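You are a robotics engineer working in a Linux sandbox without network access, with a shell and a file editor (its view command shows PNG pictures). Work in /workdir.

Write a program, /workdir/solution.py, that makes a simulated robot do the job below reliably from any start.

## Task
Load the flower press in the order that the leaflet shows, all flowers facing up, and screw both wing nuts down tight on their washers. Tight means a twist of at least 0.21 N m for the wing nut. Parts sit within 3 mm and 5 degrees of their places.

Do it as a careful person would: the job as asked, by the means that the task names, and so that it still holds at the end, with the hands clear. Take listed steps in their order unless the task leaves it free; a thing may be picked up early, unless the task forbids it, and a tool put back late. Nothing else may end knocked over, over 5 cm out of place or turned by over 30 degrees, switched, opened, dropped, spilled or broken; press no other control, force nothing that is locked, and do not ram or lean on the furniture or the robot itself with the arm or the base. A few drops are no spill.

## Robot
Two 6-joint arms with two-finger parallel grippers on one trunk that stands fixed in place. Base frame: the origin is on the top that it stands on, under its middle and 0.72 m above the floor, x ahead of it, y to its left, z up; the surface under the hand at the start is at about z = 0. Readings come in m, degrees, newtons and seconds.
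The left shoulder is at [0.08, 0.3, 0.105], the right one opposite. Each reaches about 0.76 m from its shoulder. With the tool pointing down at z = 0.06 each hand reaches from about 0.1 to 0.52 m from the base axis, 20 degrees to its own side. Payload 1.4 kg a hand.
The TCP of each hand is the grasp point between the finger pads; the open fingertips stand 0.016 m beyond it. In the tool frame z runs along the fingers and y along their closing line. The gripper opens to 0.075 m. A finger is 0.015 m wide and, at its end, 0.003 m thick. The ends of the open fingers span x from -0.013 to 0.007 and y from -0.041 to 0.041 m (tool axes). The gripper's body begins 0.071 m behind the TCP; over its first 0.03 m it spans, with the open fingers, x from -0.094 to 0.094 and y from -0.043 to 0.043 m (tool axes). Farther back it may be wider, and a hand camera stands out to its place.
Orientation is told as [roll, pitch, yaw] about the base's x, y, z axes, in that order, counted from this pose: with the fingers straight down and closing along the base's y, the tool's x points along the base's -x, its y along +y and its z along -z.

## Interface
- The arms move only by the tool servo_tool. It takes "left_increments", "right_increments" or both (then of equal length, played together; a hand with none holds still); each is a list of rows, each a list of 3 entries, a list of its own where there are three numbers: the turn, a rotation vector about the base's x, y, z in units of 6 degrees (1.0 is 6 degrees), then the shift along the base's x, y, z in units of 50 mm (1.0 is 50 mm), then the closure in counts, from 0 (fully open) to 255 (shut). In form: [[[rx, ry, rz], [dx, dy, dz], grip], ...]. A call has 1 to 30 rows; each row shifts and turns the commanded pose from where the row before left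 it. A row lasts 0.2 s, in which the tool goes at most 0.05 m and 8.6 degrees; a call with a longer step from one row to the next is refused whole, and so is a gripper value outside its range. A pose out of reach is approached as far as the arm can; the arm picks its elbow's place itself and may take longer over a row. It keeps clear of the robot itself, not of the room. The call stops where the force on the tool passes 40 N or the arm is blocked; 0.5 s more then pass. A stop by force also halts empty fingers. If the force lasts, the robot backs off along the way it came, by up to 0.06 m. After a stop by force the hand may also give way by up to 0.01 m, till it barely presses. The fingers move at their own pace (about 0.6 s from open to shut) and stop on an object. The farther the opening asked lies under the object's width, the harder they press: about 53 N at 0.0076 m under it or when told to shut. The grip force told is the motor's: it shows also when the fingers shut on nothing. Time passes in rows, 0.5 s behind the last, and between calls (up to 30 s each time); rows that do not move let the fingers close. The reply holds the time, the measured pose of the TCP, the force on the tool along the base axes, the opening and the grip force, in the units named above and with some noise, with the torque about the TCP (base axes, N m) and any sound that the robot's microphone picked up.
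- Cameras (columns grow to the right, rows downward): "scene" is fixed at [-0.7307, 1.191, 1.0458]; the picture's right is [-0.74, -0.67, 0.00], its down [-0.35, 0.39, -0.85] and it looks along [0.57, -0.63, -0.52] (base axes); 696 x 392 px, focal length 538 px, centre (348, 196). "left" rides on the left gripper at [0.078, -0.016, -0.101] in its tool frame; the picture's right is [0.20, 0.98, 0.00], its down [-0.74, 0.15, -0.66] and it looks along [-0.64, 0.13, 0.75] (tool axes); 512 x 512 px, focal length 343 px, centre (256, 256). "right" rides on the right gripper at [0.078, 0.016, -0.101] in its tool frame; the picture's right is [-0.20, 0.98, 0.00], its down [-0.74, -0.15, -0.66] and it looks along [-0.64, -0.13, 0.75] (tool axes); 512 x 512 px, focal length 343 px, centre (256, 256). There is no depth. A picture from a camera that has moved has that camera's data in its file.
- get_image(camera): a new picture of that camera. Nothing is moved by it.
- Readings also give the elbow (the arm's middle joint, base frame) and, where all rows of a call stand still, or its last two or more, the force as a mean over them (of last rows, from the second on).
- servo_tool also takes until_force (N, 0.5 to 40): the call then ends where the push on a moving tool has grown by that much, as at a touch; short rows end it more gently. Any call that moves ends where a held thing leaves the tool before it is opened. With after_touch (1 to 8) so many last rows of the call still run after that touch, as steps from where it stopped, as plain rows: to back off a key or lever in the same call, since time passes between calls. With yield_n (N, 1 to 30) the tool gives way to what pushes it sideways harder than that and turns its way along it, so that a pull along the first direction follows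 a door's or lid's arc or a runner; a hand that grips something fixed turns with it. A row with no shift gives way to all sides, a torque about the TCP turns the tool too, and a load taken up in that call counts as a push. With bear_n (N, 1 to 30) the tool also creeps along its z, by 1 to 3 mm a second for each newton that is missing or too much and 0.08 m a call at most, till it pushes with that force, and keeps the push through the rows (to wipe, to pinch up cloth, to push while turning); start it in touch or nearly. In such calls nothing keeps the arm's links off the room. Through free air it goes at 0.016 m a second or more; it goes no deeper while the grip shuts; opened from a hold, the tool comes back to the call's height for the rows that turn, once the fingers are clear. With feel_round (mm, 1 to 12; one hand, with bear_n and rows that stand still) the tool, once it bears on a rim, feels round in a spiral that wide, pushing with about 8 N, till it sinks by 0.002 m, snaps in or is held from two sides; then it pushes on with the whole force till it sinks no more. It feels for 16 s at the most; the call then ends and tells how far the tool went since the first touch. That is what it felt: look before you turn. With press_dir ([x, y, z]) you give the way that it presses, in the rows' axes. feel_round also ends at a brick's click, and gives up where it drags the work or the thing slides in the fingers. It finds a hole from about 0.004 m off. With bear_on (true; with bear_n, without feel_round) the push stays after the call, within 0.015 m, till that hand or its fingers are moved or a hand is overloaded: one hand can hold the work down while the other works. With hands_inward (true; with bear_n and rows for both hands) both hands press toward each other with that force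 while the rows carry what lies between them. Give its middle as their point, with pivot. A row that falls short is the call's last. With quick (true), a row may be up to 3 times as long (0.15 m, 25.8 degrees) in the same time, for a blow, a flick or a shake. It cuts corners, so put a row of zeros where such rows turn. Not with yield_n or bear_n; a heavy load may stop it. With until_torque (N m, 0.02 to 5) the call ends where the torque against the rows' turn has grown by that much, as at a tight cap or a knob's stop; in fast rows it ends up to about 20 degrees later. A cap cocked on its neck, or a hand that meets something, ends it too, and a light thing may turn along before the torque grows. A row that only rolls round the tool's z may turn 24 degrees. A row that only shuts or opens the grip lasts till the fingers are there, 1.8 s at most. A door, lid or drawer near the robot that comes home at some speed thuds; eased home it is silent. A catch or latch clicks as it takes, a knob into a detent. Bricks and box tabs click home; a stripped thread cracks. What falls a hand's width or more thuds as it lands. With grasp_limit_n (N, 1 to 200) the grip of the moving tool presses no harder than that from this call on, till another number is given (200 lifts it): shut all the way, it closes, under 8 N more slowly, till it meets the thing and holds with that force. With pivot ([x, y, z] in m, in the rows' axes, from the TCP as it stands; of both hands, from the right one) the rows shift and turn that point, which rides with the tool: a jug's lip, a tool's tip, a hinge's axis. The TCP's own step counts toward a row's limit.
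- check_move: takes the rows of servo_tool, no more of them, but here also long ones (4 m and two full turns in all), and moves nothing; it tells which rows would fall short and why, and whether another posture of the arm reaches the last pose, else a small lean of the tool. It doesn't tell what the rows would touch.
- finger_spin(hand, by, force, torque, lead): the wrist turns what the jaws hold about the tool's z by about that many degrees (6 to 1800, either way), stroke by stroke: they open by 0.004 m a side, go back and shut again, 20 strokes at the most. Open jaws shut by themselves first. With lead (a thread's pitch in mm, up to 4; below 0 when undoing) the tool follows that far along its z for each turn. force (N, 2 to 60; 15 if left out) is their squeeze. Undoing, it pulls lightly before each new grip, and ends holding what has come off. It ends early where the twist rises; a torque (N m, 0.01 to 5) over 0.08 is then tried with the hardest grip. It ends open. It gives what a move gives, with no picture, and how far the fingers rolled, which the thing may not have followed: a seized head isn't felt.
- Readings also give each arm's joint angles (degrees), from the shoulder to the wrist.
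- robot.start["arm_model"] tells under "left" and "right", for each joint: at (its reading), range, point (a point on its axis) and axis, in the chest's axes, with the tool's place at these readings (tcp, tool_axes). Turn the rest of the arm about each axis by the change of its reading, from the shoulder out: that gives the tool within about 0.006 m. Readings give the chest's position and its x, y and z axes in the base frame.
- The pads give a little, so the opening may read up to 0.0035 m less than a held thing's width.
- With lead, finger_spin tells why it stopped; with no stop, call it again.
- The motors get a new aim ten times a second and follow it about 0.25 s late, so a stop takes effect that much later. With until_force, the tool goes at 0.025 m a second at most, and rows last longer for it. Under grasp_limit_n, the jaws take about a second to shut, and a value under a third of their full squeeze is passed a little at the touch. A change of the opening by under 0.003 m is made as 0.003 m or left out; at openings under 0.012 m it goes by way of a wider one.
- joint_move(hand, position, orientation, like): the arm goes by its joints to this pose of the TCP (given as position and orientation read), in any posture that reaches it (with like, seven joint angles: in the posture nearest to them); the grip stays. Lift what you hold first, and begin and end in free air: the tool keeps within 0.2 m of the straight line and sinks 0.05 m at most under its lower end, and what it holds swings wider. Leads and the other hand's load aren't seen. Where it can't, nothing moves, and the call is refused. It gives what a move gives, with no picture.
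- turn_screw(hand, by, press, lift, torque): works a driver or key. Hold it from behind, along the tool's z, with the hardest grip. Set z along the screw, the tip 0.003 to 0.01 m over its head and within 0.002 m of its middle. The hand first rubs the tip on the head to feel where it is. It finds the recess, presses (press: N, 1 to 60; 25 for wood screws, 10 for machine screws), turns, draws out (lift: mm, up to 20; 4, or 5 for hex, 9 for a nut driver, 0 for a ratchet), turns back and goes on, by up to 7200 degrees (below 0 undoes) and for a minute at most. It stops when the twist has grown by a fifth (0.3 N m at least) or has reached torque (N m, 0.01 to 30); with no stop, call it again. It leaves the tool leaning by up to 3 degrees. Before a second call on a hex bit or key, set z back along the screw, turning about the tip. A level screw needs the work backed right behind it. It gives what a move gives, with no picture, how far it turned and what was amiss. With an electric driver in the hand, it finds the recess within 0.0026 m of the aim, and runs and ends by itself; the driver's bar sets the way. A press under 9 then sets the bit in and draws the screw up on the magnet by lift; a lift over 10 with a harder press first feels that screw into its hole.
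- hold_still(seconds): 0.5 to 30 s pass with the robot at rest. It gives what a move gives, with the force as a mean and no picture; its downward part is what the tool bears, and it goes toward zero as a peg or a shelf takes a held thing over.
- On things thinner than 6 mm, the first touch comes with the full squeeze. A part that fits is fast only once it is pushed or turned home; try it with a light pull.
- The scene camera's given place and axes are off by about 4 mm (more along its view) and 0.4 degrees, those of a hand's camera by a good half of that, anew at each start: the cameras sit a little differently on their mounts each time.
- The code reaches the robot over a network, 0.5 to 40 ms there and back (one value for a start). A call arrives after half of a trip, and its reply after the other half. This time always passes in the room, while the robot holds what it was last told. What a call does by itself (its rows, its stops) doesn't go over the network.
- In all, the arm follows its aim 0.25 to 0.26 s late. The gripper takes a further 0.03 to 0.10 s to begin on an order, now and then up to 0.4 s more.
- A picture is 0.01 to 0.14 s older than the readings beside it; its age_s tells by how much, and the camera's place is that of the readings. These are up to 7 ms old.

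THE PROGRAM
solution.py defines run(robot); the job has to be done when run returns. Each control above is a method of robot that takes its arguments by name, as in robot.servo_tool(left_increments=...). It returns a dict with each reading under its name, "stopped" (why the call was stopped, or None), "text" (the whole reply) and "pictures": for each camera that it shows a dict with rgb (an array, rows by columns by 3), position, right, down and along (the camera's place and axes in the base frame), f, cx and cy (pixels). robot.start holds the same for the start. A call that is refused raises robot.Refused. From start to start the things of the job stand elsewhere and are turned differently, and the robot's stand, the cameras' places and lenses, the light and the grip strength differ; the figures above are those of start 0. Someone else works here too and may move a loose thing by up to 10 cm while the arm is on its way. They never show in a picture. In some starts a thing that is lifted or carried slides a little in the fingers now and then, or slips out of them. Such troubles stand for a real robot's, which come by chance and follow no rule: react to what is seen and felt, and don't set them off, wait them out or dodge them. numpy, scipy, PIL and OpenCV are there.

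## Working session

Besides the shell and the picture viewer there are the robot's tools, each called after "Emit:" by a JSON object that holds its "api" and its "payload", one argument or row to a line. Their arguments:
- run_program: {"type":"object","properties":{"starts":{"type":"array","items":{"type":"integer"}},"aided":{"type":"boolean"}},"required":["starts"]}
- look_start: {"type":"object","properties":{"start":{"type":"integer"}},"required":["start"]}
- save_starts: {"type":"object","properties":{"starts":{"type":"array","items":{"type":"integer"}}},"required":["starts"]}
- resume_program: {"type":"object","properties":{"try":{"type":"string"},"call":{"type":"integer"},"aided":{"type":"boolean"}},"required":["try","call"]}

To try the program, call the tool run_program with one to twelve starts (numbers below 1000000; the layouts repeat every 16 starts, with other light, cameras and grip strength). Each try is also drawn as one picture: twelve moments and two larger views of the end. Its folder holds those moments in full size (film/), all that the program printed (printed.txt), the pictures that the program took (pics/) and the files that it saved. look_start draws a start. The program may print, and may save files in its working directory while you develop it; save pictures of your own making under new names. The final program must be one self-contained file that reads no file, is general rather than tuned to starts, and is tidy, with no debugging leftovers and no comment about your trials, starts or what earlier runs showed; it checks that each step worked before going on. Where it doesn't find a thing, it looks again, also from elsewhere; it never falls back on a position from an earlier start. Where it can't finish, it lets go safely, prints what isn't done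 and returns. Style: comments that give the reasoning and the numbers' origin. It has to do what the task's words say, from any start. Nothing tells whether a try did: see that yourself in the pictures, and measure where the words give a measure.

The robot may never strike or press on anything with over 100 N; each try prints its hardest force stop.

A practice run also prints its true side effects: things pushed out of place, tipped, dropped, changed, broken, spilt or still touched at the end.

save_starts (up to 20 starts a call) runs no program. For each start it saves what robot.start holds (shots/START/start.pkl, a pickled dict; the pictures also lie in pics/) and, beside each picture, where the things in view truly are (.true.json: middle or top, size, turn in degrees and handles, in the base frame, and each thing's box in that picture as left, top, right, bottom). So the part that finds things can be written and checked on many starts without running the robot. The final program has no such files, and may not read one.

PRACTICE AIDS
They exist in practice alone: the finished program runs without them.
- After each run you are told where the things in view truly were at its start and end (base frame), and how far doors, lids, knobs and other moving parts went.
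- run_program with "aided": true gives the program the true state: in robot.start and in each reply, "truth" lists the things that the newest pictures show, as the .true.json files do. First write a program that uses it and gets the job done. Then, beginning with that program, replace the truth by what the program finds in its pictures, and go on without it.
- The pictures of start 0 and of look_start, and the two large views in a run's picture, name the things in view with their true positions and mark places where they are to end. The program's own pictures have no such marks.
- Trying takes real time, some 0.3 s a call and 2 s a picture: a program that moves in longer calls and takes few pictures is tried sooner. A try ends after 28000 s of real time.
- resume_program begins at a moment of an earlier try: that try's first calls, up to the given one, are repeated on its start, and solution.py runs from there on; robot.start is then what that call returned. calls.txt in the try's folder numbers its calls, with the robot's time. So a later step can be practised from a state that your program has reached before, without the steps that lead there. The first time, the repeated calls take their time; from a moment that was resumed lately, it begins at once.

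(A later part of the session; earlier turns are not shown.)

```bash
cd /workdir/dev && cat p3_shape.py p3r_read.py off.py lg.py; cat build.py
```

```text
# ---------------------------------------------------------------------------
# Shapes, and fitting their outlines to the edges in pictures
# ---------------------------------------------------------------------------

def ring(radius, z, x=0.0, count=24):
    angles = np.linspace(0, 2 * np.pi, count, endpoint=False)
    return np.c_[x + radius * np.cos(angles), radius * np.sin(angles), np.full(count, z)]


class Shape:
    """A thing in its own frame: convex pieces, given by their corners, and the rims of its holes,
    each running anticlockwise when seen from the side on which it shows."""

    def __init__(self, pieces, rims=(), plain=False):
        self.pieces, self.rims = list(pieces), list(rims)
        self.plain = plain           # whether its colour stays the same from the edge inward

    def hulls(self, view, pose):
        """Each piece's silhouette, as a loop of its corners."""
        loops = []
        for piece in self.pieces:
            points = carry(pose, piece)
            order = cv2.convexHull(view.project(points).astype(np.float32), returnPoints=False)
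            loops.append(points[order[:, 0]])
        return loops

    def mask(self, view, pose):
        out = np.zeros(view.rgb.shape[:2], np.uint8)
        for loop in self.hulls(view, pose):
            cv2.fillConvexPoly(out, np.clip(view.project(loop), -4000, 4000).round().astype(np.int32), 1)
        return out > 0

    def outline(self, view, pose, spacing=3.0):
        """Points on the visible outline, their pixels, and the normals there, away from the thing."""
        loops = self.hulls(view, pose)
        for rim in self.rims:
            rim = carry(pose, rim)
            if np.cross(rim[1] - rim[0], rim[2] - rim[1]) @ (view.eye - rim[0]) > 0:
                loops.append(rim)
        corners = [view.project(loop) for loop in loops]
        sides = [np.roll(loop, -1, 0) - loop for loop in corners]
        outward = [unit(side[:, ::-1] * [1, -1]) for side in sides]
        found = []
        for k, loop in enumerate(loops):
            ends = np.r_[0, np.cumsum(np.minimum(np.linalg.norm(sides[k], axis=1), 900))]
            gap = spacing if k < len(self.pieces) else spacing / 2.5
            stations = np.arange(gap / 2, ends[-1], gap)
            side = np.searchsorted(ends, stations) - 1
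            share = ((stations - ends[side]) / (ends[side + 1] - ends[side]))[:, None]
            points = loop[side] * (1 - share) + loop[(side + 1) % len(loop)] * share
            pixels = view.project(points)
            keep = np.ones(len(points), bool)
            for other in range(len(self.pieces) if k < len(self.pieces) else 0):
                if other != k:
                    keep &= (pixels @ outward[other].T - (corners[other] * outward[other]).sum(1)).max(1) > 0.5
            found.append(np.c_[points, pixels, outward[k][side]][keep])
        found = np.vstack(found)
        return found[:, :3], found[:, 3:5], found[:, 5:]


def nearest_edges(view, pixels, normals, reach, plain):
    """Along each normal, the offset to the likeliest edge within reach pixels, and its weight."""
    steps = np.arange(-reach - 3, reach + 1.6, 0.5)
    line = pixels[:, None] + steps[:, None] * normals[:, None]
    beside = normals[:, None, ::-1] * [0.8, -0.8]
    profile = sum(sample(view.rgb, line + k * beside) for k in (-1, 0, 1)) / 3
    slope = np.nan_to_num(np.linalg.norm(profile[:, 5:-1] - profile[:, 3:-3], axis=2))
    steps, before, peak, after = steps[5:-3], slope[:, :-2], slope[:, 1:-1], slope[:, 2:]
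    strength = peak / (peak + 20) * ((peak >= before) & (peak > after) & (peak > 5))
    if plain:
        deep = np.log(sample(view.smooth, pixels - (reach + 4) * normals) + 20)
        strength = strength * np.nan_to_num(
            1 / (1 + (np.linalg.norm(np.log(profile[:, 1:-7] + 20) - deep[:, None], axis=2) / 0.3) ** 2))
    row, best = np.arange(len(pixels)), (strength * np.exp(-0.5 * (steps / reach) ** 2)).argmax(1)
    before, peak, after = before[row, best], peak[row, best], after[row, best]
    offsets = steps[best] + 0.25 * (after - before) / np.maximum(2 * peak - before - after, 1e-3)
    # The pictures' gamma makes the brighter side of an edge look wider, by up to 0.4 px.
    inner, outer = (np.nan_to_num(profile[row, best + k].sum(1)) + 30 for k in (2, 8))
    return offsets - 0.6 * (inner - outer) / (inner + outer), strength[row, best]


class Fit:
    """A shape's pose fitted to its outline in some pictures, starting from a guess. The guess
    counts as a measurement too: spread tells how good it is (degrees, then metres, in its own axes)."""

    def __init__(self, shape, guess, views, spread, reaches=(6, 4, 2.5, 1.5), ignore=None):
        axes = np.kron(np.eye(2), guess[:3, :3])
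        sigma = np.maximum(np.r_[np.radians(spread[:3]), spread[3:]], 1e-6)
        prior = axes @ np.diag(sigma ** -2.0) @ axes.T
        pose = guess
        for reach in reaches:
            jac, offsets, weights = np.zeros((0, 6)), np.zeros(0), np.zeros(0)
            for view in views:
                points, pixels, normals = shape.outline(view, pose)
                keep = view.shows(pixels) if ignore is None else ~ignore(points, pixels, view)
                found = nearest_edges(view, pixels[keep], normals[keep], reach, shape.plain)
                jac = np.vstack([jac, view.pixel_jacobian(points[keep], normals[keep], pose[:3, 3])])
                offsets, weights = np.r_[offsets, found[0]], np.r_[weights, found[1]]
            step = np.zeros(6)
            for scale in (2.0, 1.0, 0.7, 0.6):
                trust = weights * tukey(offsets - jac @ step, scale * reach)
                self.information = jac.T @ (jac * trust[:, None])
                step = np.linalg.solve(self.information + prior,
                                       jac.T @ (trust * offsets) + prior @ twist_between(pose, guess))
            pose = twisted(step, pose[:3, 3]) @ pose
        self.pose, self.count = pose, len(offsets)
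        # The share of the outline that lies on an edge: about 0.15 by chance, 0.5 to 0.8 when right.
        self.support = (weights * tukey(offsets - jac @ step, 1.5)).sum() / max(self.count, 1)


def best_fit(shape, guesses, views, spread, reaches, enough=1.0, **options):
    """The best of the fits from several guesses; the first one with enough support will do."""
    best = None
    for guess in guesses:
        fit = Fit(shape, guess, views, spread, reaches, **options)
        best = fit if best is None or fit.support > best.support else best
        if best.support > enough:
            break
    return best


def rounded_outline(half_width, radius, z, inset=0.0):
    arc = np.array([[np.cos(a), np.sin(a)] for a in np.radians([0, 30, 60, 90])]) * (radius - inset)
    corner = arc + [HALF_LENGTH - radius, half_width - radius]
    return np.array([[sx * x, sy * y, z] for sx in (-1, 1) for sy in (-1, 1) for x, y in corner])


# The flat parts: origin in the middle of the top face, x along them. A pad's or a blotter's top
# face stands out from its darker sides. The lid's does not, so its whole silhouette is used.
SHEET = Shape([np.array([[x, y, 0] for x in (-HALF_LENGTH, HALF_LENGTH) for y in (-0.027, 0.027)])],
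              [ring(HOLE_RADIUS, 0, x) for x in (-HOLE_SPAN, HOLE_SPAN)], plain=True)
BOARD = Shape([np.vstack([rounded_outline(0.028, 4 * MM, z * MM, inset * MM)
                          for z, inset in ((0, 0.8), (-0.8, 0), (-9.2, 0), (-10, 0.8))])],
              [ring(HOLE_RADIUS, -0.8 * MM, x) for x in (-HOLE_SPAN, HOLE_SPAN)])


# A finger in cross sections, in mm in the tool's frame: z, its back edge's x, its front edge's x,
# its inner face (from the half opening) and its outer face. Measured with the other hand's camera.
FINGER = np.array([[16, -4.9, 4.3, 0, 2.3], [14.5, -6.9, 6.3, 0, 2.4], [5, -15.3, 6.3, 0, 4.1],
                   [-20, -37, 6.3, 0.5, 12], [-35, -53, 6.3, 1.5, 21], [-43, -66, 6.3, 2, 27],
                   [-50, -95, 6.3, 2, 27], [-62, -95, 6.3, 2, 27]]) * MM
TIP = FINGER[0, 0]


def finger_shape(opening, cuts=None):
    """Both fingers, each as a stack of convex slices between the given cross sections."""
    cuts = cuts or [(k, k + 1) for k in range(len(FINGER) - 1)]
    return Shape([np.array([[x, side * (opening / 2 + y), z] for z, *section in FINGER[first:last + 1]
                            for x in section[:2] for y in section[2:]])
                  for side in (-1, 1) for first, last in cuts])


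def hand_points(*openings):
    """Points all over the fingers, at each of these openings, and on the gripper's body and camera."""
    depths = np.r_[FINGER[:, 0], np.arange(0.012, -0.06, -0.004)]
    sections = np.array([np.interp(-depths, -FINGER[:, 0], FINGER[:, k]) for k in range(5)]).T
    fingers = [[x, side * (opening / 2 + y), z] for z, back, front, *faces in sections
               for x in np.linspace(back, front, 2 + int((front - back) / 0.008))
               for y in faces for side in (-1, 1) for opening in openings]
    body = [[x, y, z] for z, front in ((-0.071, 0.094), (-0.104, 0.110))
            for x in np.linspace(-0.094, front, 26) for y in np.linspace(-0.043, 0.043, 12)]
    return np.array(fingers + body)


def block(x, y, half_x, half_y, top):
    return np.array([[x + sx * half_x, y + sy * half_y, top] for sx in (-1, 1) for sy in (-1, 1)])


class Relief:
    """A map of the heights of some convex things, for planning where the hand fits."""
    CELL, SIZE = MM, 1500

    def __init__(self, things):
        self.heights = np.zeros((self.SIZE, self.SIZE), np.float32)
        for points in sorted(things, key=lambda points: points[:, 2].max()):
            cv2.fillConvexPoly(self.heights, cv2.convexHull(self.cells(points)), float(points[:, 2].max()))
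        self.widened = cv2.dilate(self.heights, np.ones((5, 5), np.uint8))

    def cells(self, points):
        return np.clip(np.round(points[..., :2] / self.CELL) + self.SIZE // 2, 0, self.SIZE - 1).astype(np.int32)

    def under(self, points):
        cells = self.cells(points)
        return self.heights[cells[..., 1], cells[..., 0]].astype(float)

    def met(self, view, pixel, above):
        """Where the ray through a pixel first comes within above of a level surface."""
        spots = view.on_plane(np.tile(pixel, (150, 1)), np.linspace(BOLT_TOP, 0, 150)[:, None] + above)
        lower = spots[:, 2] - above - self.under(spots)
        floor = self.under(spots[np.argmax((lower < 0.01 * MM) & (lower > -2 * MM))])
        return view.on_plane(pixel, floor + above)

    def clearance(self, tool, hand):
        """How far the hand could sink. It keeps 2 mm from things sideways, and above them from 0.3 mm
        at the fingertips to 5 mm at the body."""
        points = carry(tool, hand)
        cells = self.cells(points)
        margins = 0.3 * MM + 0.06 * np.maximum(TIP - 5 * MM - hand[:, 2], 0)
        return (points[:, 2] - margins - self.widened[cells[:, 1], cells[:, 0]]).min()


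# The wing nut: origin in the middle of its seating face, z along its bore, x along its wings.
WING = np.array([[5, 1.8], [8.4, 1.7], [14.5, 6.7], [16.2, 11.7], [15.3, 15.6], [12.1, 16.7], [9, 15],
                 [5.5, 9.2]]) * MM
WING_TIP = WING[3]
NUT = Shape([np.vstack([ring(6.9 * MM, 0), ring(5.7 * MM, 8.3 * MM)])]
            + [np.array([[side * x, y, z] for x, z in WING for y in (-1.3 * MM, 1.3 * MM)]) for side in (-1, 1)],
            [ring(3 * MM, 0)[::-1], ring(3 * MM, 8.3 * MM)])
WASHER_THICKNESS = 1.6 * MM
WASHER = Shape([ring(9.05 * MM, 0, count=32)], [ring(3.45 * MM, 0)], plain=False)   # its top face
BOLT_TOP, BASE_TOP = 0.059, 0.018


def bolts_shape(foot, sides=(-1, 1)):
    """The bolts from the height foot up, in the press's frame (x along it, z = 0 on the table)."""
    cuts = ((2.9 * MM, foot), (2.9 * MM, BOLT_TOP - 1.5 * MM), (2.0 * MM, BOLT_TOP))
    return Shape([np.vstack([ring(*cut, side * HOLE_SPAN) for cut in cuts]) for side in sides],
                 [ring(2.05 * MM, BOLT_TOP, side * HOLE_SPAN) for side in sides])


# ---------------------------------------------------------------------------
# Reading the leaflet
# ---------------------------------------------------------------------------

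# The share of red, green and blue that each kind of layer takes out of the light, on the page and
# as petals on their paper. Unlike the colours themselves, this holds in any light.
TINTS = {"pad": unit([0.15, 0.40, 0.90]), "pink": unit([0.22, 0.71, 0.67]),
         "yellow": unit([0.13, 0.23, 0.96]), "purple": unit([0.46, 0.77, 0.44])}
BLOTTERS = ("pink", "yellow", "purple")


def panel_points(depths, across=(-24, -12, 0, 12, 24)):
    """Points in each of the first ten panels (five to a row, 78.5 by 84 mm), in mm from the middle
    of the panel's top edge and slanting as the drawings do. The page's y is to its left, z up it."""
    return np.array([[[0, 78.5 * (2 - panel % 5) - right, -84 * (panel // 5) - depth - 0.15 * right]
                      for depth in depths for right in across] for panel in range(10)]) * MM


def read_leaflet(view):
    """The layers that panels 2 to 9 add, or None if the ten panels don't all show. The leaflet leans
    back on the raised table behind the mat; its pose is the one that puts its drawings on ink."""
    dimmest = view.smooth.min(2) + 5
    paper = cv2.morphologyEx(dimmest, cv2.MORPH_CLOSE, np.ones((45, 45), np.uint8))
    ink = cv2.GaussianBlur(np.minimum((1 - dimmest / paper) / 0.25, 1), (0, 0), 1.0)
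    drawn = panel_points((40, 47, 56))
    blank = np.hstack([panel_points((26, 74), (-12, 0, 12, 24)), panel_points((42, 54), (-39, 39))])

    def page(x, y, z, yaw, lean):
        return shift(x, y, z) @ turn(EZ, yaw) @ turn(EY, lean)

    def contrast(points):
        values = np.nan_to_num(sample(ink, view.project(points)), nan=0.5)
        return values[..., :drawn.shape[1]].mean(-1) - values[..., drawn.shape[1]:].mean(-1)

    pattern = np.hstack([drawn, blank])
    places = np.stack(np.meshgrid(np.arange(0.23, 0.34, 0.01), np.arange(-0.24, 0.24, 0.008),
                                  np.arange(0.355, 0.39, 0.007)), -1).reshape(-1, 3)
    best = (-1.0,)
    for yaw in range(-12, 13, 4):
        scores = contrast(places[:, None, None] + carry(page(0, 0, 0, yaw, 30), pattern)).mean(1)
        best = max(best, (scores.max(), *places[scores.argmax()], yaw, 30))
    steps = np.array([5 * MM, 5 * MM, 5 * MM, 2, 2])
    found = minimize(lambda change: -contrast(carry(page(*best[1:] + change * steps), pattern)).mean(),
                     np.zeros(5), method="Nelder-Mead", options={"initial_simplex": np.eye(6)[:, :5]})
    pose = page(*best[1:] + found.x * steps)
    debug('leaflet', np.array(best[1:] + found.x * steps) * [1e3, 1e3, 1e3, 1, 1], contrast(carry(pose, pattern)))
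    floating = panel_points((38, 40, 42))
    if not view.shows(view.project(carry(pose, floating[:9]))).all() or contrast(carry(pose, pattern))[:9].min() < 0.4:
        return None
    # The new layer floats on top in each drawing. The paper beside it tells the light's colour.
    layer, white = (np.median(sample(view.smooth, view.project(carry(pose, points))), axis=1)
                    for points in (floating, panel_points((24, 26))))
    names = ["pad"] * 4 + list(BLOTTERS)
    likeness = unit(np.log(white / layer))[1:8] @ np.array([TINTS[name] for name in names]).T
    debug(np.log(white / layer)[1:8].round(2).tolist(), likeness.max(1))
    return [names[k] for k in linear_sum_assignment(-likeness)[1]] + ["lid"]
import sys,pickle,glob,json
import numpy as np
exec(''.join(open(p).read() for p in sorted(glob.glob('/workdir/dev/p[0-9]*_*.py'))))
np.set_printoptions(linewidth=200,suppress=True,precision=2)
class Fake:
    def __init__(s,n): s.start=pickle.load(open(f'/workdir/shots/{n}/start.pkl','rb'))
def arms(n=0,mat=None):
    r=Fake(n); mat=shift(.275,.05,0) if mat is None else mat
    return Arm(r,'left',mat),Arm(r,'right',mat)
def load(run):
    f=open(glob.glob(f'/workdir/runs/{run}/log.pkl' if '_' in run else f'/workdir/runs/{run}*/log.pkl')[0],'rb'); out=[]
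    try:
        while 1: out.append(pickle.load(f))
    except (EOFError,pickle.UnpicklingError): pass
    return out[0] if isinstance(out[0],list) else out
def pic(d): return d['rgb'] if d['rgb'].ndim==3 else cv2.imdecode(d['rgb'],1)
def views(run,idx=None):
    out=[]; log=load(run)
    for d in (log if idx is None else [log[k] for k in idx]):
        v=View(dict(rgb=pic(d),f=d['f'],cx=d['centre'][0]+.5,cy=d['centre'][1]+.5,right=EX,down=EY,along=EZ,position=np.zeros(3)))
        v.pose,v.tool,v.d=d['pose'],d['tool'],d; v.clear&=~grown(finger_shape(d['opening']).mask(v,v.tool),3); v.clear[385:]=False; out.append(v)
    return out

def draw(v,items,scale=2,box=None):
    im=cv2.resize(v.rgb.astype(np.uint8)[...,::-1].copy(),None,fx=scale,fy=scale,interpolation=cv2.INTER_CUBIC)
    for shape,pose in items:
        _,px,n=shape.outline(v,pose)
        for p,m,ok in zip(px,n,v.shows(px)):
            q=(p+.5)*scale-.5; cv2.circle(im,tuple(np.round(q*16).astype(int).tolist()),12,(0,255,0) if ok else (0,0,255),-1,cv2.LINE_AA,4)
    if box is not None: x0,y0,x1,y1=(np.array(box)*scale).astype(int); im=im[max(y0,0):y1,max(x0,0):x1]
    return im
def sheet(ims,cols):
    h=max(i.shape[0] for i in ims); w=max(i.shape[1] for i in ims); rows=(len(ims)+cols-1)//cols
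    S=np.zeros((rows*h,cols*w,3),np.uint8)
    for k,im in enumerate(ims): S[k//cols*h:k//cols*h+im.shape[0],k%cols*w:k%cols*w+im.shape[1]]=im
    cv2.imwrite('/tmp/s.png',S)
def show(t): return np.r_[np.degrees(t[:3]),t[3:]*1e3]
def sp(T): return show(twist_between(np.eye(4),T))
def debug(*a): print('     ',*a)
def loadall(p):
    f=open(p,'rb'); out=[]
    try:
        while 1: out.append(pickle.load(f))
    except (EOFError,pickle.UnpicklingError): pass
    return out
def scatter(pts,xr,yr,size=(250,220)):
    im=np.full((size[1],size[0],3),255,np.uint8); f=lambda x,y:(int((x-xr[0])/(xr[1]-xr[0])*size[0]),int((yr[1]-y)/(yr[1]-yr[0])*size[1]))
    cv2.line(im,f(xr[0],0),f(xr[1],0),(180,)*3); cv2.line(im,f(0,yr[0]),f(0,yr[1]),(180,)*3)
    for y in(-.5,.5): cv2.line(im,f(xr[0],y),f(xr[1],y),(230,)*3)
    for x,y,c in pts: cv2.circle(im,f(x,y),2,cv2.cvtColor(np.uint8([[[c*47%180,255,200]]]),cv2.COLOR_HSV2BGR)[0,0].tolist(),-1)
    cv2.rectangle(im,(0,0),(size[0]-1,size[1]-1),(0,0,0)); return im
import sys,pickle,glob,cv2,numpy as np
# lg.py run cols scale idx[:x0,y0,x1,y1] ...
exec(open('/workdir/dev/off.py').read()); log=load(sys.argv[1]); cols,scale=int(sys.argv[2]),float(sys.argv[3]); ims=[]
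for a in sys.argv[4:]:
    k,_,box=a.partition(':'); d=log[int(k)]; im=pic(d)[...,::-1]
    if box: x0,y0,x1,y1=map(int,box.split(',')); im=im[y0:y1,x0:x1]
    im=cv2.resize(np.ascontiguousarray(im),None,fx=scale,fy=scale,interpolation=cv2.INTER_AREA if scale<1 else cv2.INTER_CUBIC)
    cv2.putText(im,'%s %s'%(k,d['tag']),(4,14),0,.5,(0,255,0),1); ims.append(im)
h=max(i.shape[0] for i in ims); w=max(i.shape[1] for i in ims); rows=(len(ims)+cols-1)//cols
S=np.zeros((rows*h,cols*w,3),np.uint8)
for k,im in enumerate(ims): S[k//cols*h:k//cols*h+im.shape[0],k%cols*w:k%cols*w+im.shape[1]]=im
cv2.imwrite('/tmp/s.png',S)
import sys,glob
parts=sorted(glob.glob('/workdir/dev/p[0-9]*_*.py'))
src=''.join(open(p).read() for p in parts)
for e in sys.argv[1:]: src+='\n\n'+open('/workdir/dev/'+e).read()
open('/workdir/solution.py','w').write(src)
compile(src,'solution.py','exec')
```

Emit:
{"api": "run_program", "payload": {
  "starts": [108,109,110,98]
}}

```text
start 108: the program ran to its end; ended at 211 s after 175 calls; force stops 0; side effects: fp card0 is still touched; picture: runs/026_start108/film.png
truly, at the start (base frame, m): corrugated card pad middle [0.275, 0.395, 0.017], turned 0.0 degrees; flower blotter middle [0.275, 0.023, 0.016], turned 0.0 degrees; corrugated card pad middle [0.275, 0.477, 0.017], turned 0.0 degrees; flower blotter middle [0.275, -0.059, 0.016], turned 0.0 degrees; corrugated card pad middle [0.275, 0.559, 0.017], turned 0.0 degrees; flower blotter middle [0.275, 0.105, 0.016], turned 0.0 degrees; flower press lid middle [0.275, -0.14, 0.02], turned 0.0 degrees; flower press base middle [0.275, 0.25, 0.033], turned -90.0 degrees; project board middle [0.275, 0.25, 0.008], turned -90.0 degrees; leaflet middle [0.521, 0.223,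 0.273], turned -84.0 degrees; badge shell middle [0.725, -0.28, 0.143], turned 90.0 degrees; badge shell middle [0.725, -0.355, 0.143], turned 90.0 degrees; badge shell middle [0.725, -0.43, 0.143], turned 90.0 degrees; round gift tag middle [0.715, -0.132, 0.154], turned 90.0 degrees; ink pad middle [0.75, 0.15, 0.148], turned -90.0 degrees
truly, at the end (base frame, m): corrugated card pad middle [0.273, 0.258, 0.105], turned -91.0 degrees; flower blotter middle [0.275, 0.022, 0.016], turned 0.0 degrees; corrugated card pad middle [0.275, 0.476, 0.017], turned 0.0 degrees; flower blotter middle [0.275, -0.06, 0.016], turned 0.0 degrees; corrugated card pad middle [0.275, 0.558, 0.017], turned 0.0 degrees; flower blotter middle [0.275, 0.104, 0.016], turned 0.0 degrees; corrugated card pad middle [0.275, 0.64, 0.017], turned 0.0 degrees; flower press lid middle [0.275, -0.141, 0.02], turned 0.0 degrees; wing nut middle [0.218, 0.264, 0.011], turned -92.0 degrees; flower press base middle [0.275, 0.249, 0.033], turned -90.0 degrees; project board middle [0.275, 0.249, 0.008], turned -90.0 degrees; leaflet middle [0.521, 0.223, 0.273], turned -84.0 degrees
Trying again: the pad does not show in the left hand.
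TROUBLE there is no place for the pad 175

start 109: the program ran to its end; ended at 226 s after 205 calls; force stops 0; side effects: none; picture: runs/026_start109/film.png
truly, at the start (base frame, m): corrugated card pad middle [0.275, 0.195, 0.017], turned 0.0 degrees; flower blotter middle [0.275, -0.177, 0.016], turned 0.0 degrees; corrugated card pad middle [0.275, 0.277, 0.017], turned 0.0 degrees; flower blotter middle [0.275, -0.259, 0.016], turned 0.0 degrees; corrugated card pad middle [0.275, 0.359, 0.017], turned 0.0 degrees; flower blotter middle [0.275, -0.095, 0.016], turned 0.0 degrees; corrugated card pad middle [0.275, 0.441, 0.017], turned 0.0 degrees; flower press lid middle [0.275, -0.34, 0.02], turned 0.0 degrees; wing nut middle [0.144, -0.041, 0.006], turned -60.0 degrees; wing nut middle [0.069, 0.044, 0.005], turned 76.0 degrees; flower press base middle [0.275, 0.05, 0.033], turned -90.0 degrees; project board middle [0.275, 0.05, 0.008], turned -90.0 degrees; leaflet middle [0.518, 0.081, 0.273], turned -85.0 degrees; yellow t-shirt middle [0.14, 0.64, 0.032], its own corners (two of the hem, then the upper outer ends) [[0.144, 0.561, 0.001], [0.141, 0.633, 0.001], [0.244, 0.679, 0.001], [0.065, 0.579, 0.001]], the middle of its top edge [0.165, 0.734, 0.002], 21% lying open; gift tag rack middle [0.715, -0.26, 0.147], turned 90.0 degrees; round gift tag middle [0.715, -0.332, 0.154], turned 90.0 degrees
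truly, at the end (base frame, m): corrugated card pad middle [0.242, 0.07, 0.018], turned -90.0 degrees; flower blotter middle [0.275, -0.177, 0.016], turned 0.0 degrees; corrugated card pad middle [0.275, 0.277, 0.017], turned 0.0 degrees; flower blotter middle [0.275, -0.259, 0.016], turned 0.0 degrees; corrugated card pad middle [0.275, 0.359, 0.017], turned 0.0 degrees; flower blotter middle [0.275, -0.095, 0.016], turned 0.0 degrees; corrugated card pad middle [0.275, 0.441, 0.017], turned 0.0 degrees; flower press lid middle [0.275, -0.34, 0.02], turned 0.0 degrees; washer middle [0.19, 0.025, 0.017], turned -90.0 degrees; washer middle [0.19, -0.025, 0.017], turned -90.0 degrees; wing nut middle [0.144, -0.041, 0.006], turned -60.0 degrees; wing nut middle [0.069, 0.044, 0.005], turned 76.0 degrees; flower press base middle [0.274, 0.049, 0.033], turned -90.0 degrees; project board middle [0.275, 0.05, 0.008], turned -90.0 degrees; leaflet middle [0.518, 0.081, 0.273], turned -85.0 degrees
Trying again: the pad has slipped out of the left hand.
Trying again: the pad lies where neither hand gets at it.
Trying again: the pad lies where neither hand gets at it.
Trying again: the pad lies where neither hand gets at it.
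Trying again: the pad lies where neither hand gets at it.
Trying again: the pad lies where neither hand gets at it.
TROUBLE laying the pad has failed 6 times 205

start 110: the program crashed; ended at 122 s after 85 calls; force stops 0; side effects: none; picture: runs/026_start110/film.png
truly, at the start (base frame, m): corrugated card pad middle [0.275, 0.195, 0.017], turned 0.0 degrees; flower blotter middle [0.275, -0.177, 0.016], turned 0.0 degrees; corrugated card pad middle [0.275, 0.277, 0.017], turned 0.0 degrees; flower blotter middle [0.275, -0.259, 0.016], turned 0.0 degrees; corrugated card pad middle [0.275, 0.359, 0.017], turned 0.0 degrees; flower blotter middle [0.275, -0.095, 0.016], turned 0.0 degrees; corrugated card pad middle [0.275, 0.441, 0.017], turned 0.0 degrees; flower press lid middle [0.275, -0.34, 0.02], turned 0.0 degrees; wing nut middle [0.213, 0.103, 0.011], turned -68.0 degrees; wing nut middle [0.144, 0.09, 0.006], turned 32.0 degrees; flower press base middle [0.275, 0.05, 0.033], turned -90.0 degrees; project board middle [0.275, 0.05, 0.008], turned -90.0 degrees; leaflet middle [0.518, 0.072, 0.273], turned -91.0 degrees; project board middle [0.085, 0.338, -0.156], turned -90.0 degrees; yellow t-shirt middle [0.14, 0.64, 0.032], its own corners (two of the hem, then the upper outer ends) [[0.144, 0.561, 0.001], [0.141, 0.633, 0.001], [0.244, 0.679, 0.001], [0.065, 0.579, 0.001]], the middle of its top edge [0.165, 0.734, 0.002], 21% lying open; gift tag rack middle [0.715, -0.26, 0.147], turned 90.0 degrees
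truly, at the end (base frame, m): corrugated card pad middle [0.275, 0.195, 0.017], turned 0.0 degrees; flower blotter middle [0.275, -0.177, 0.016], turned 0.0 degrees; corrugated card pad middle [0.275, 0.277, 0.017], turned 0.0 degrees; flower blotter middle [0.275, -0.259, 0.016], turned 0.0 degrees; corrugated card pad middle [0.275, 0.359, 0.017], turned 0.0 degrees; flower blotter middle [0.275, -0.095, 0.016], turned 0.0 degrees; corrugated card pad middle [0.275, 0.441, 0.017], turned 0.0 degrees; flower press lid middle [0.275, -0.34, 0.02], turned 0.0 degrees; washer middle [0.19, -0.025, 0.017], turned -90.0 degrees; wing nut middle [0.213, 0.103, 0.011], turned -68.0 degrees; wing nut middle [0.144, 0.09, 0.006], turned 32.0 degrees; flower press base middle [0.275, 0.05, 0.033], turned -90.0 degrees; project board middle [0.275, 0.05, 0.008], turned -90.0 degrees; project board middle [0.085, 0.338, -0.156], turned -90.0 degrees; leaflet middle [0.518, 0.072, 0.273], turned -91.0 degrees; yellow t-shirt middle [0.14, 0.64, 0.032], its own corners (two of the hem, then the upper outer ends) [[0.144, 0.561, 0.001], [0.141, 0.633, 0.001], [0.244, 0.679, 0.001], [0.065, 0.579, 0.001]], the middle of its top edge [0.165, 0.734, 0.002], 21% lying open
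Traceback (most recent call last):
  File "solution.py", line 2121, in run
    for name in order: job.add_layer(name)
                       ~~~~~~~~~~~~~^^^^^^
  File "solution.py", line 1820, in add_layer
    self.persist(f"laying the {name}", step, done)
    ~~~~~~~~~~~~^^^^^^^^^^^^^^^^^^^^^^^^^^^^^^^^^^
  File "solution.py", line 1716, in persist
    step()
    ~~~~^^
  File "solution.py", line 1801, in step
    strip = self.find(name)
  File "solution.py", line 1492, in find
    self.note(view, name, [0.014] + [self.top + 4 * MM] * (np.linalg.norm(spot) < 0.2 and self.top > 0.025))
                                    ~~~~~~~~~~~~~~~~~~~~^~~~~~~~~~~~~~~~~~~~~~~~~~~~~~~~~~~~~~~~~~~~~~~~~~~
TypeError: can't multiply sequence by non-int of type 'numpy.bool'

start 98: the program crashed; ended at 127 s after 89 calls; force stops 0; side effects: none; picture: runs/026_start98/film.png
truly, at the start (base frame, m): corrugated card pad middle [0.275, 0.195, 0.017], turned 0.0 degrees; flower blotter middle [0.275, -0.177, 0.016], turned 0.0 degrees; corrugated card pad middle [0.275, 0.277, 0.017], turned 0.0 degrees; flower blotter middle [0.275, -0.259, 0.016], turned 0.0 degrees; corrugated card pad middle [0.275, 0.359, 0.017], turned 0.0 degrees; flower blotter middle [0.275, -0.095, 0.016], turned 0.0 degrees; corrugated card pad middle [0.275, 0.441, 0.017], turned 0.0 degrees; flower press lid middle [0.275, -0.34, 0.02], turned 0.0 degrees; wing nut middle [0.08, 0.009, 0.005], turned -26.0 degrees; flower press base middle [0.275, 0.05, 0.033], turned -90.0 degrees; project board middle [0.275, 0.05, 0.008], turned -90.0 degrees; leaflet middle [0.528, 0.051, 0.273], turned -83.0 degrees; project board middle [0.085, 0.338, -0.156], turned -90.0 degrees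; yellow t-shirt middle [0.14, 0.64, 0.032], its own corners (two of the hem, then the upper outer ends) [[0.144, 0.561, 0.001], [0.141, 0.633, 0.001], [0.244, 0.679, 0.001], [0.065, 0.579, 0.001]], the middle of its top edge [0.165, 0.734, 0.002], 21% lying open; gift tag rack middle [0.715, -0.26, 0.147], turned 90.0 degrees; round gift tag middle [0.715, -0.26, 0.154], turned 90.0 degrees
truly, at the end (base frame, m): corrugated card pad middle [0.275, 0.195, 0.017], turned 0.0 degrees; flower blotter middle [0.275, -0.177, 0.016], turned 0.0 degrees; corrugated card pad middle [0.275, 0.277, 0.017], turned 0.0 degrees; flower blotter middle [0.275, -0.259, 0.016], turned 0.0 degrees; corrugated card pad middle [0.275, 0.359, 0.017], turned 0.0 degrees; flower blotter middle [0.275, -0.095, 0.016], turned 0.0 degrees; corrugated card pad middle [0.275, 0.441, 0.017], turned 0.0 degrees; flower press lid middle [0.275, -0.34, 0.02], turned 0.0 degrees; washer middle [0.19, 0.025, 0.017], turned -90.0 degrees; wing nut middle [0.187, 0.066, 0.011], turned -117.0 degrees; wing nut middle [0.08, 0.009, 0.005], turned -26.0 degrees; flower press base middle [0.275, 0.05, 0.033], turned -90.0 degrees; project board middle [0.275, 0.05, 0.008], turned -90.0 degrees; project board middle [0.085, 0.338, -0.156], turned -90.0 degrees; leaflet middle [0.037, -0.403, -0.187], turned -90.0 degrees
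Traceback (most recent call last):
  File "solution.py", line 2121, in run
    for name in order: job.add_layer(name)
                       ~~~~~~~~~~~~~^^^^^^
  File "solution.py", line 1820, in add_layer
    self.persist(f"laying the {name}", step, done)
    ~~~~~~~~~~~~^^^^^^^^^^^^^^^^^^^^^^^^^^^^^^^^^^
  File "solution.py", line 1716, in persist
    step()
    ~~~~^^
  File "solution.py", line 1801, in step
    strip = self.find(name)
  File "solution.py", line 1492, in find
    self.note(view, name, [0.014] + [self.top + 4 * MM] * (np.linalg.norm(spot) < 0.2 and self.top > 0.025))
                                    ~~~~~~~~~~~~~~~~~~~~^~~~~~~~~~~~~~~~~~~~~~~~~~~~~~~~~~~~~~~~~~~~~~~~~~~
TypeError: can't multiply sequence by non-int of type 'numpy.bool'
```

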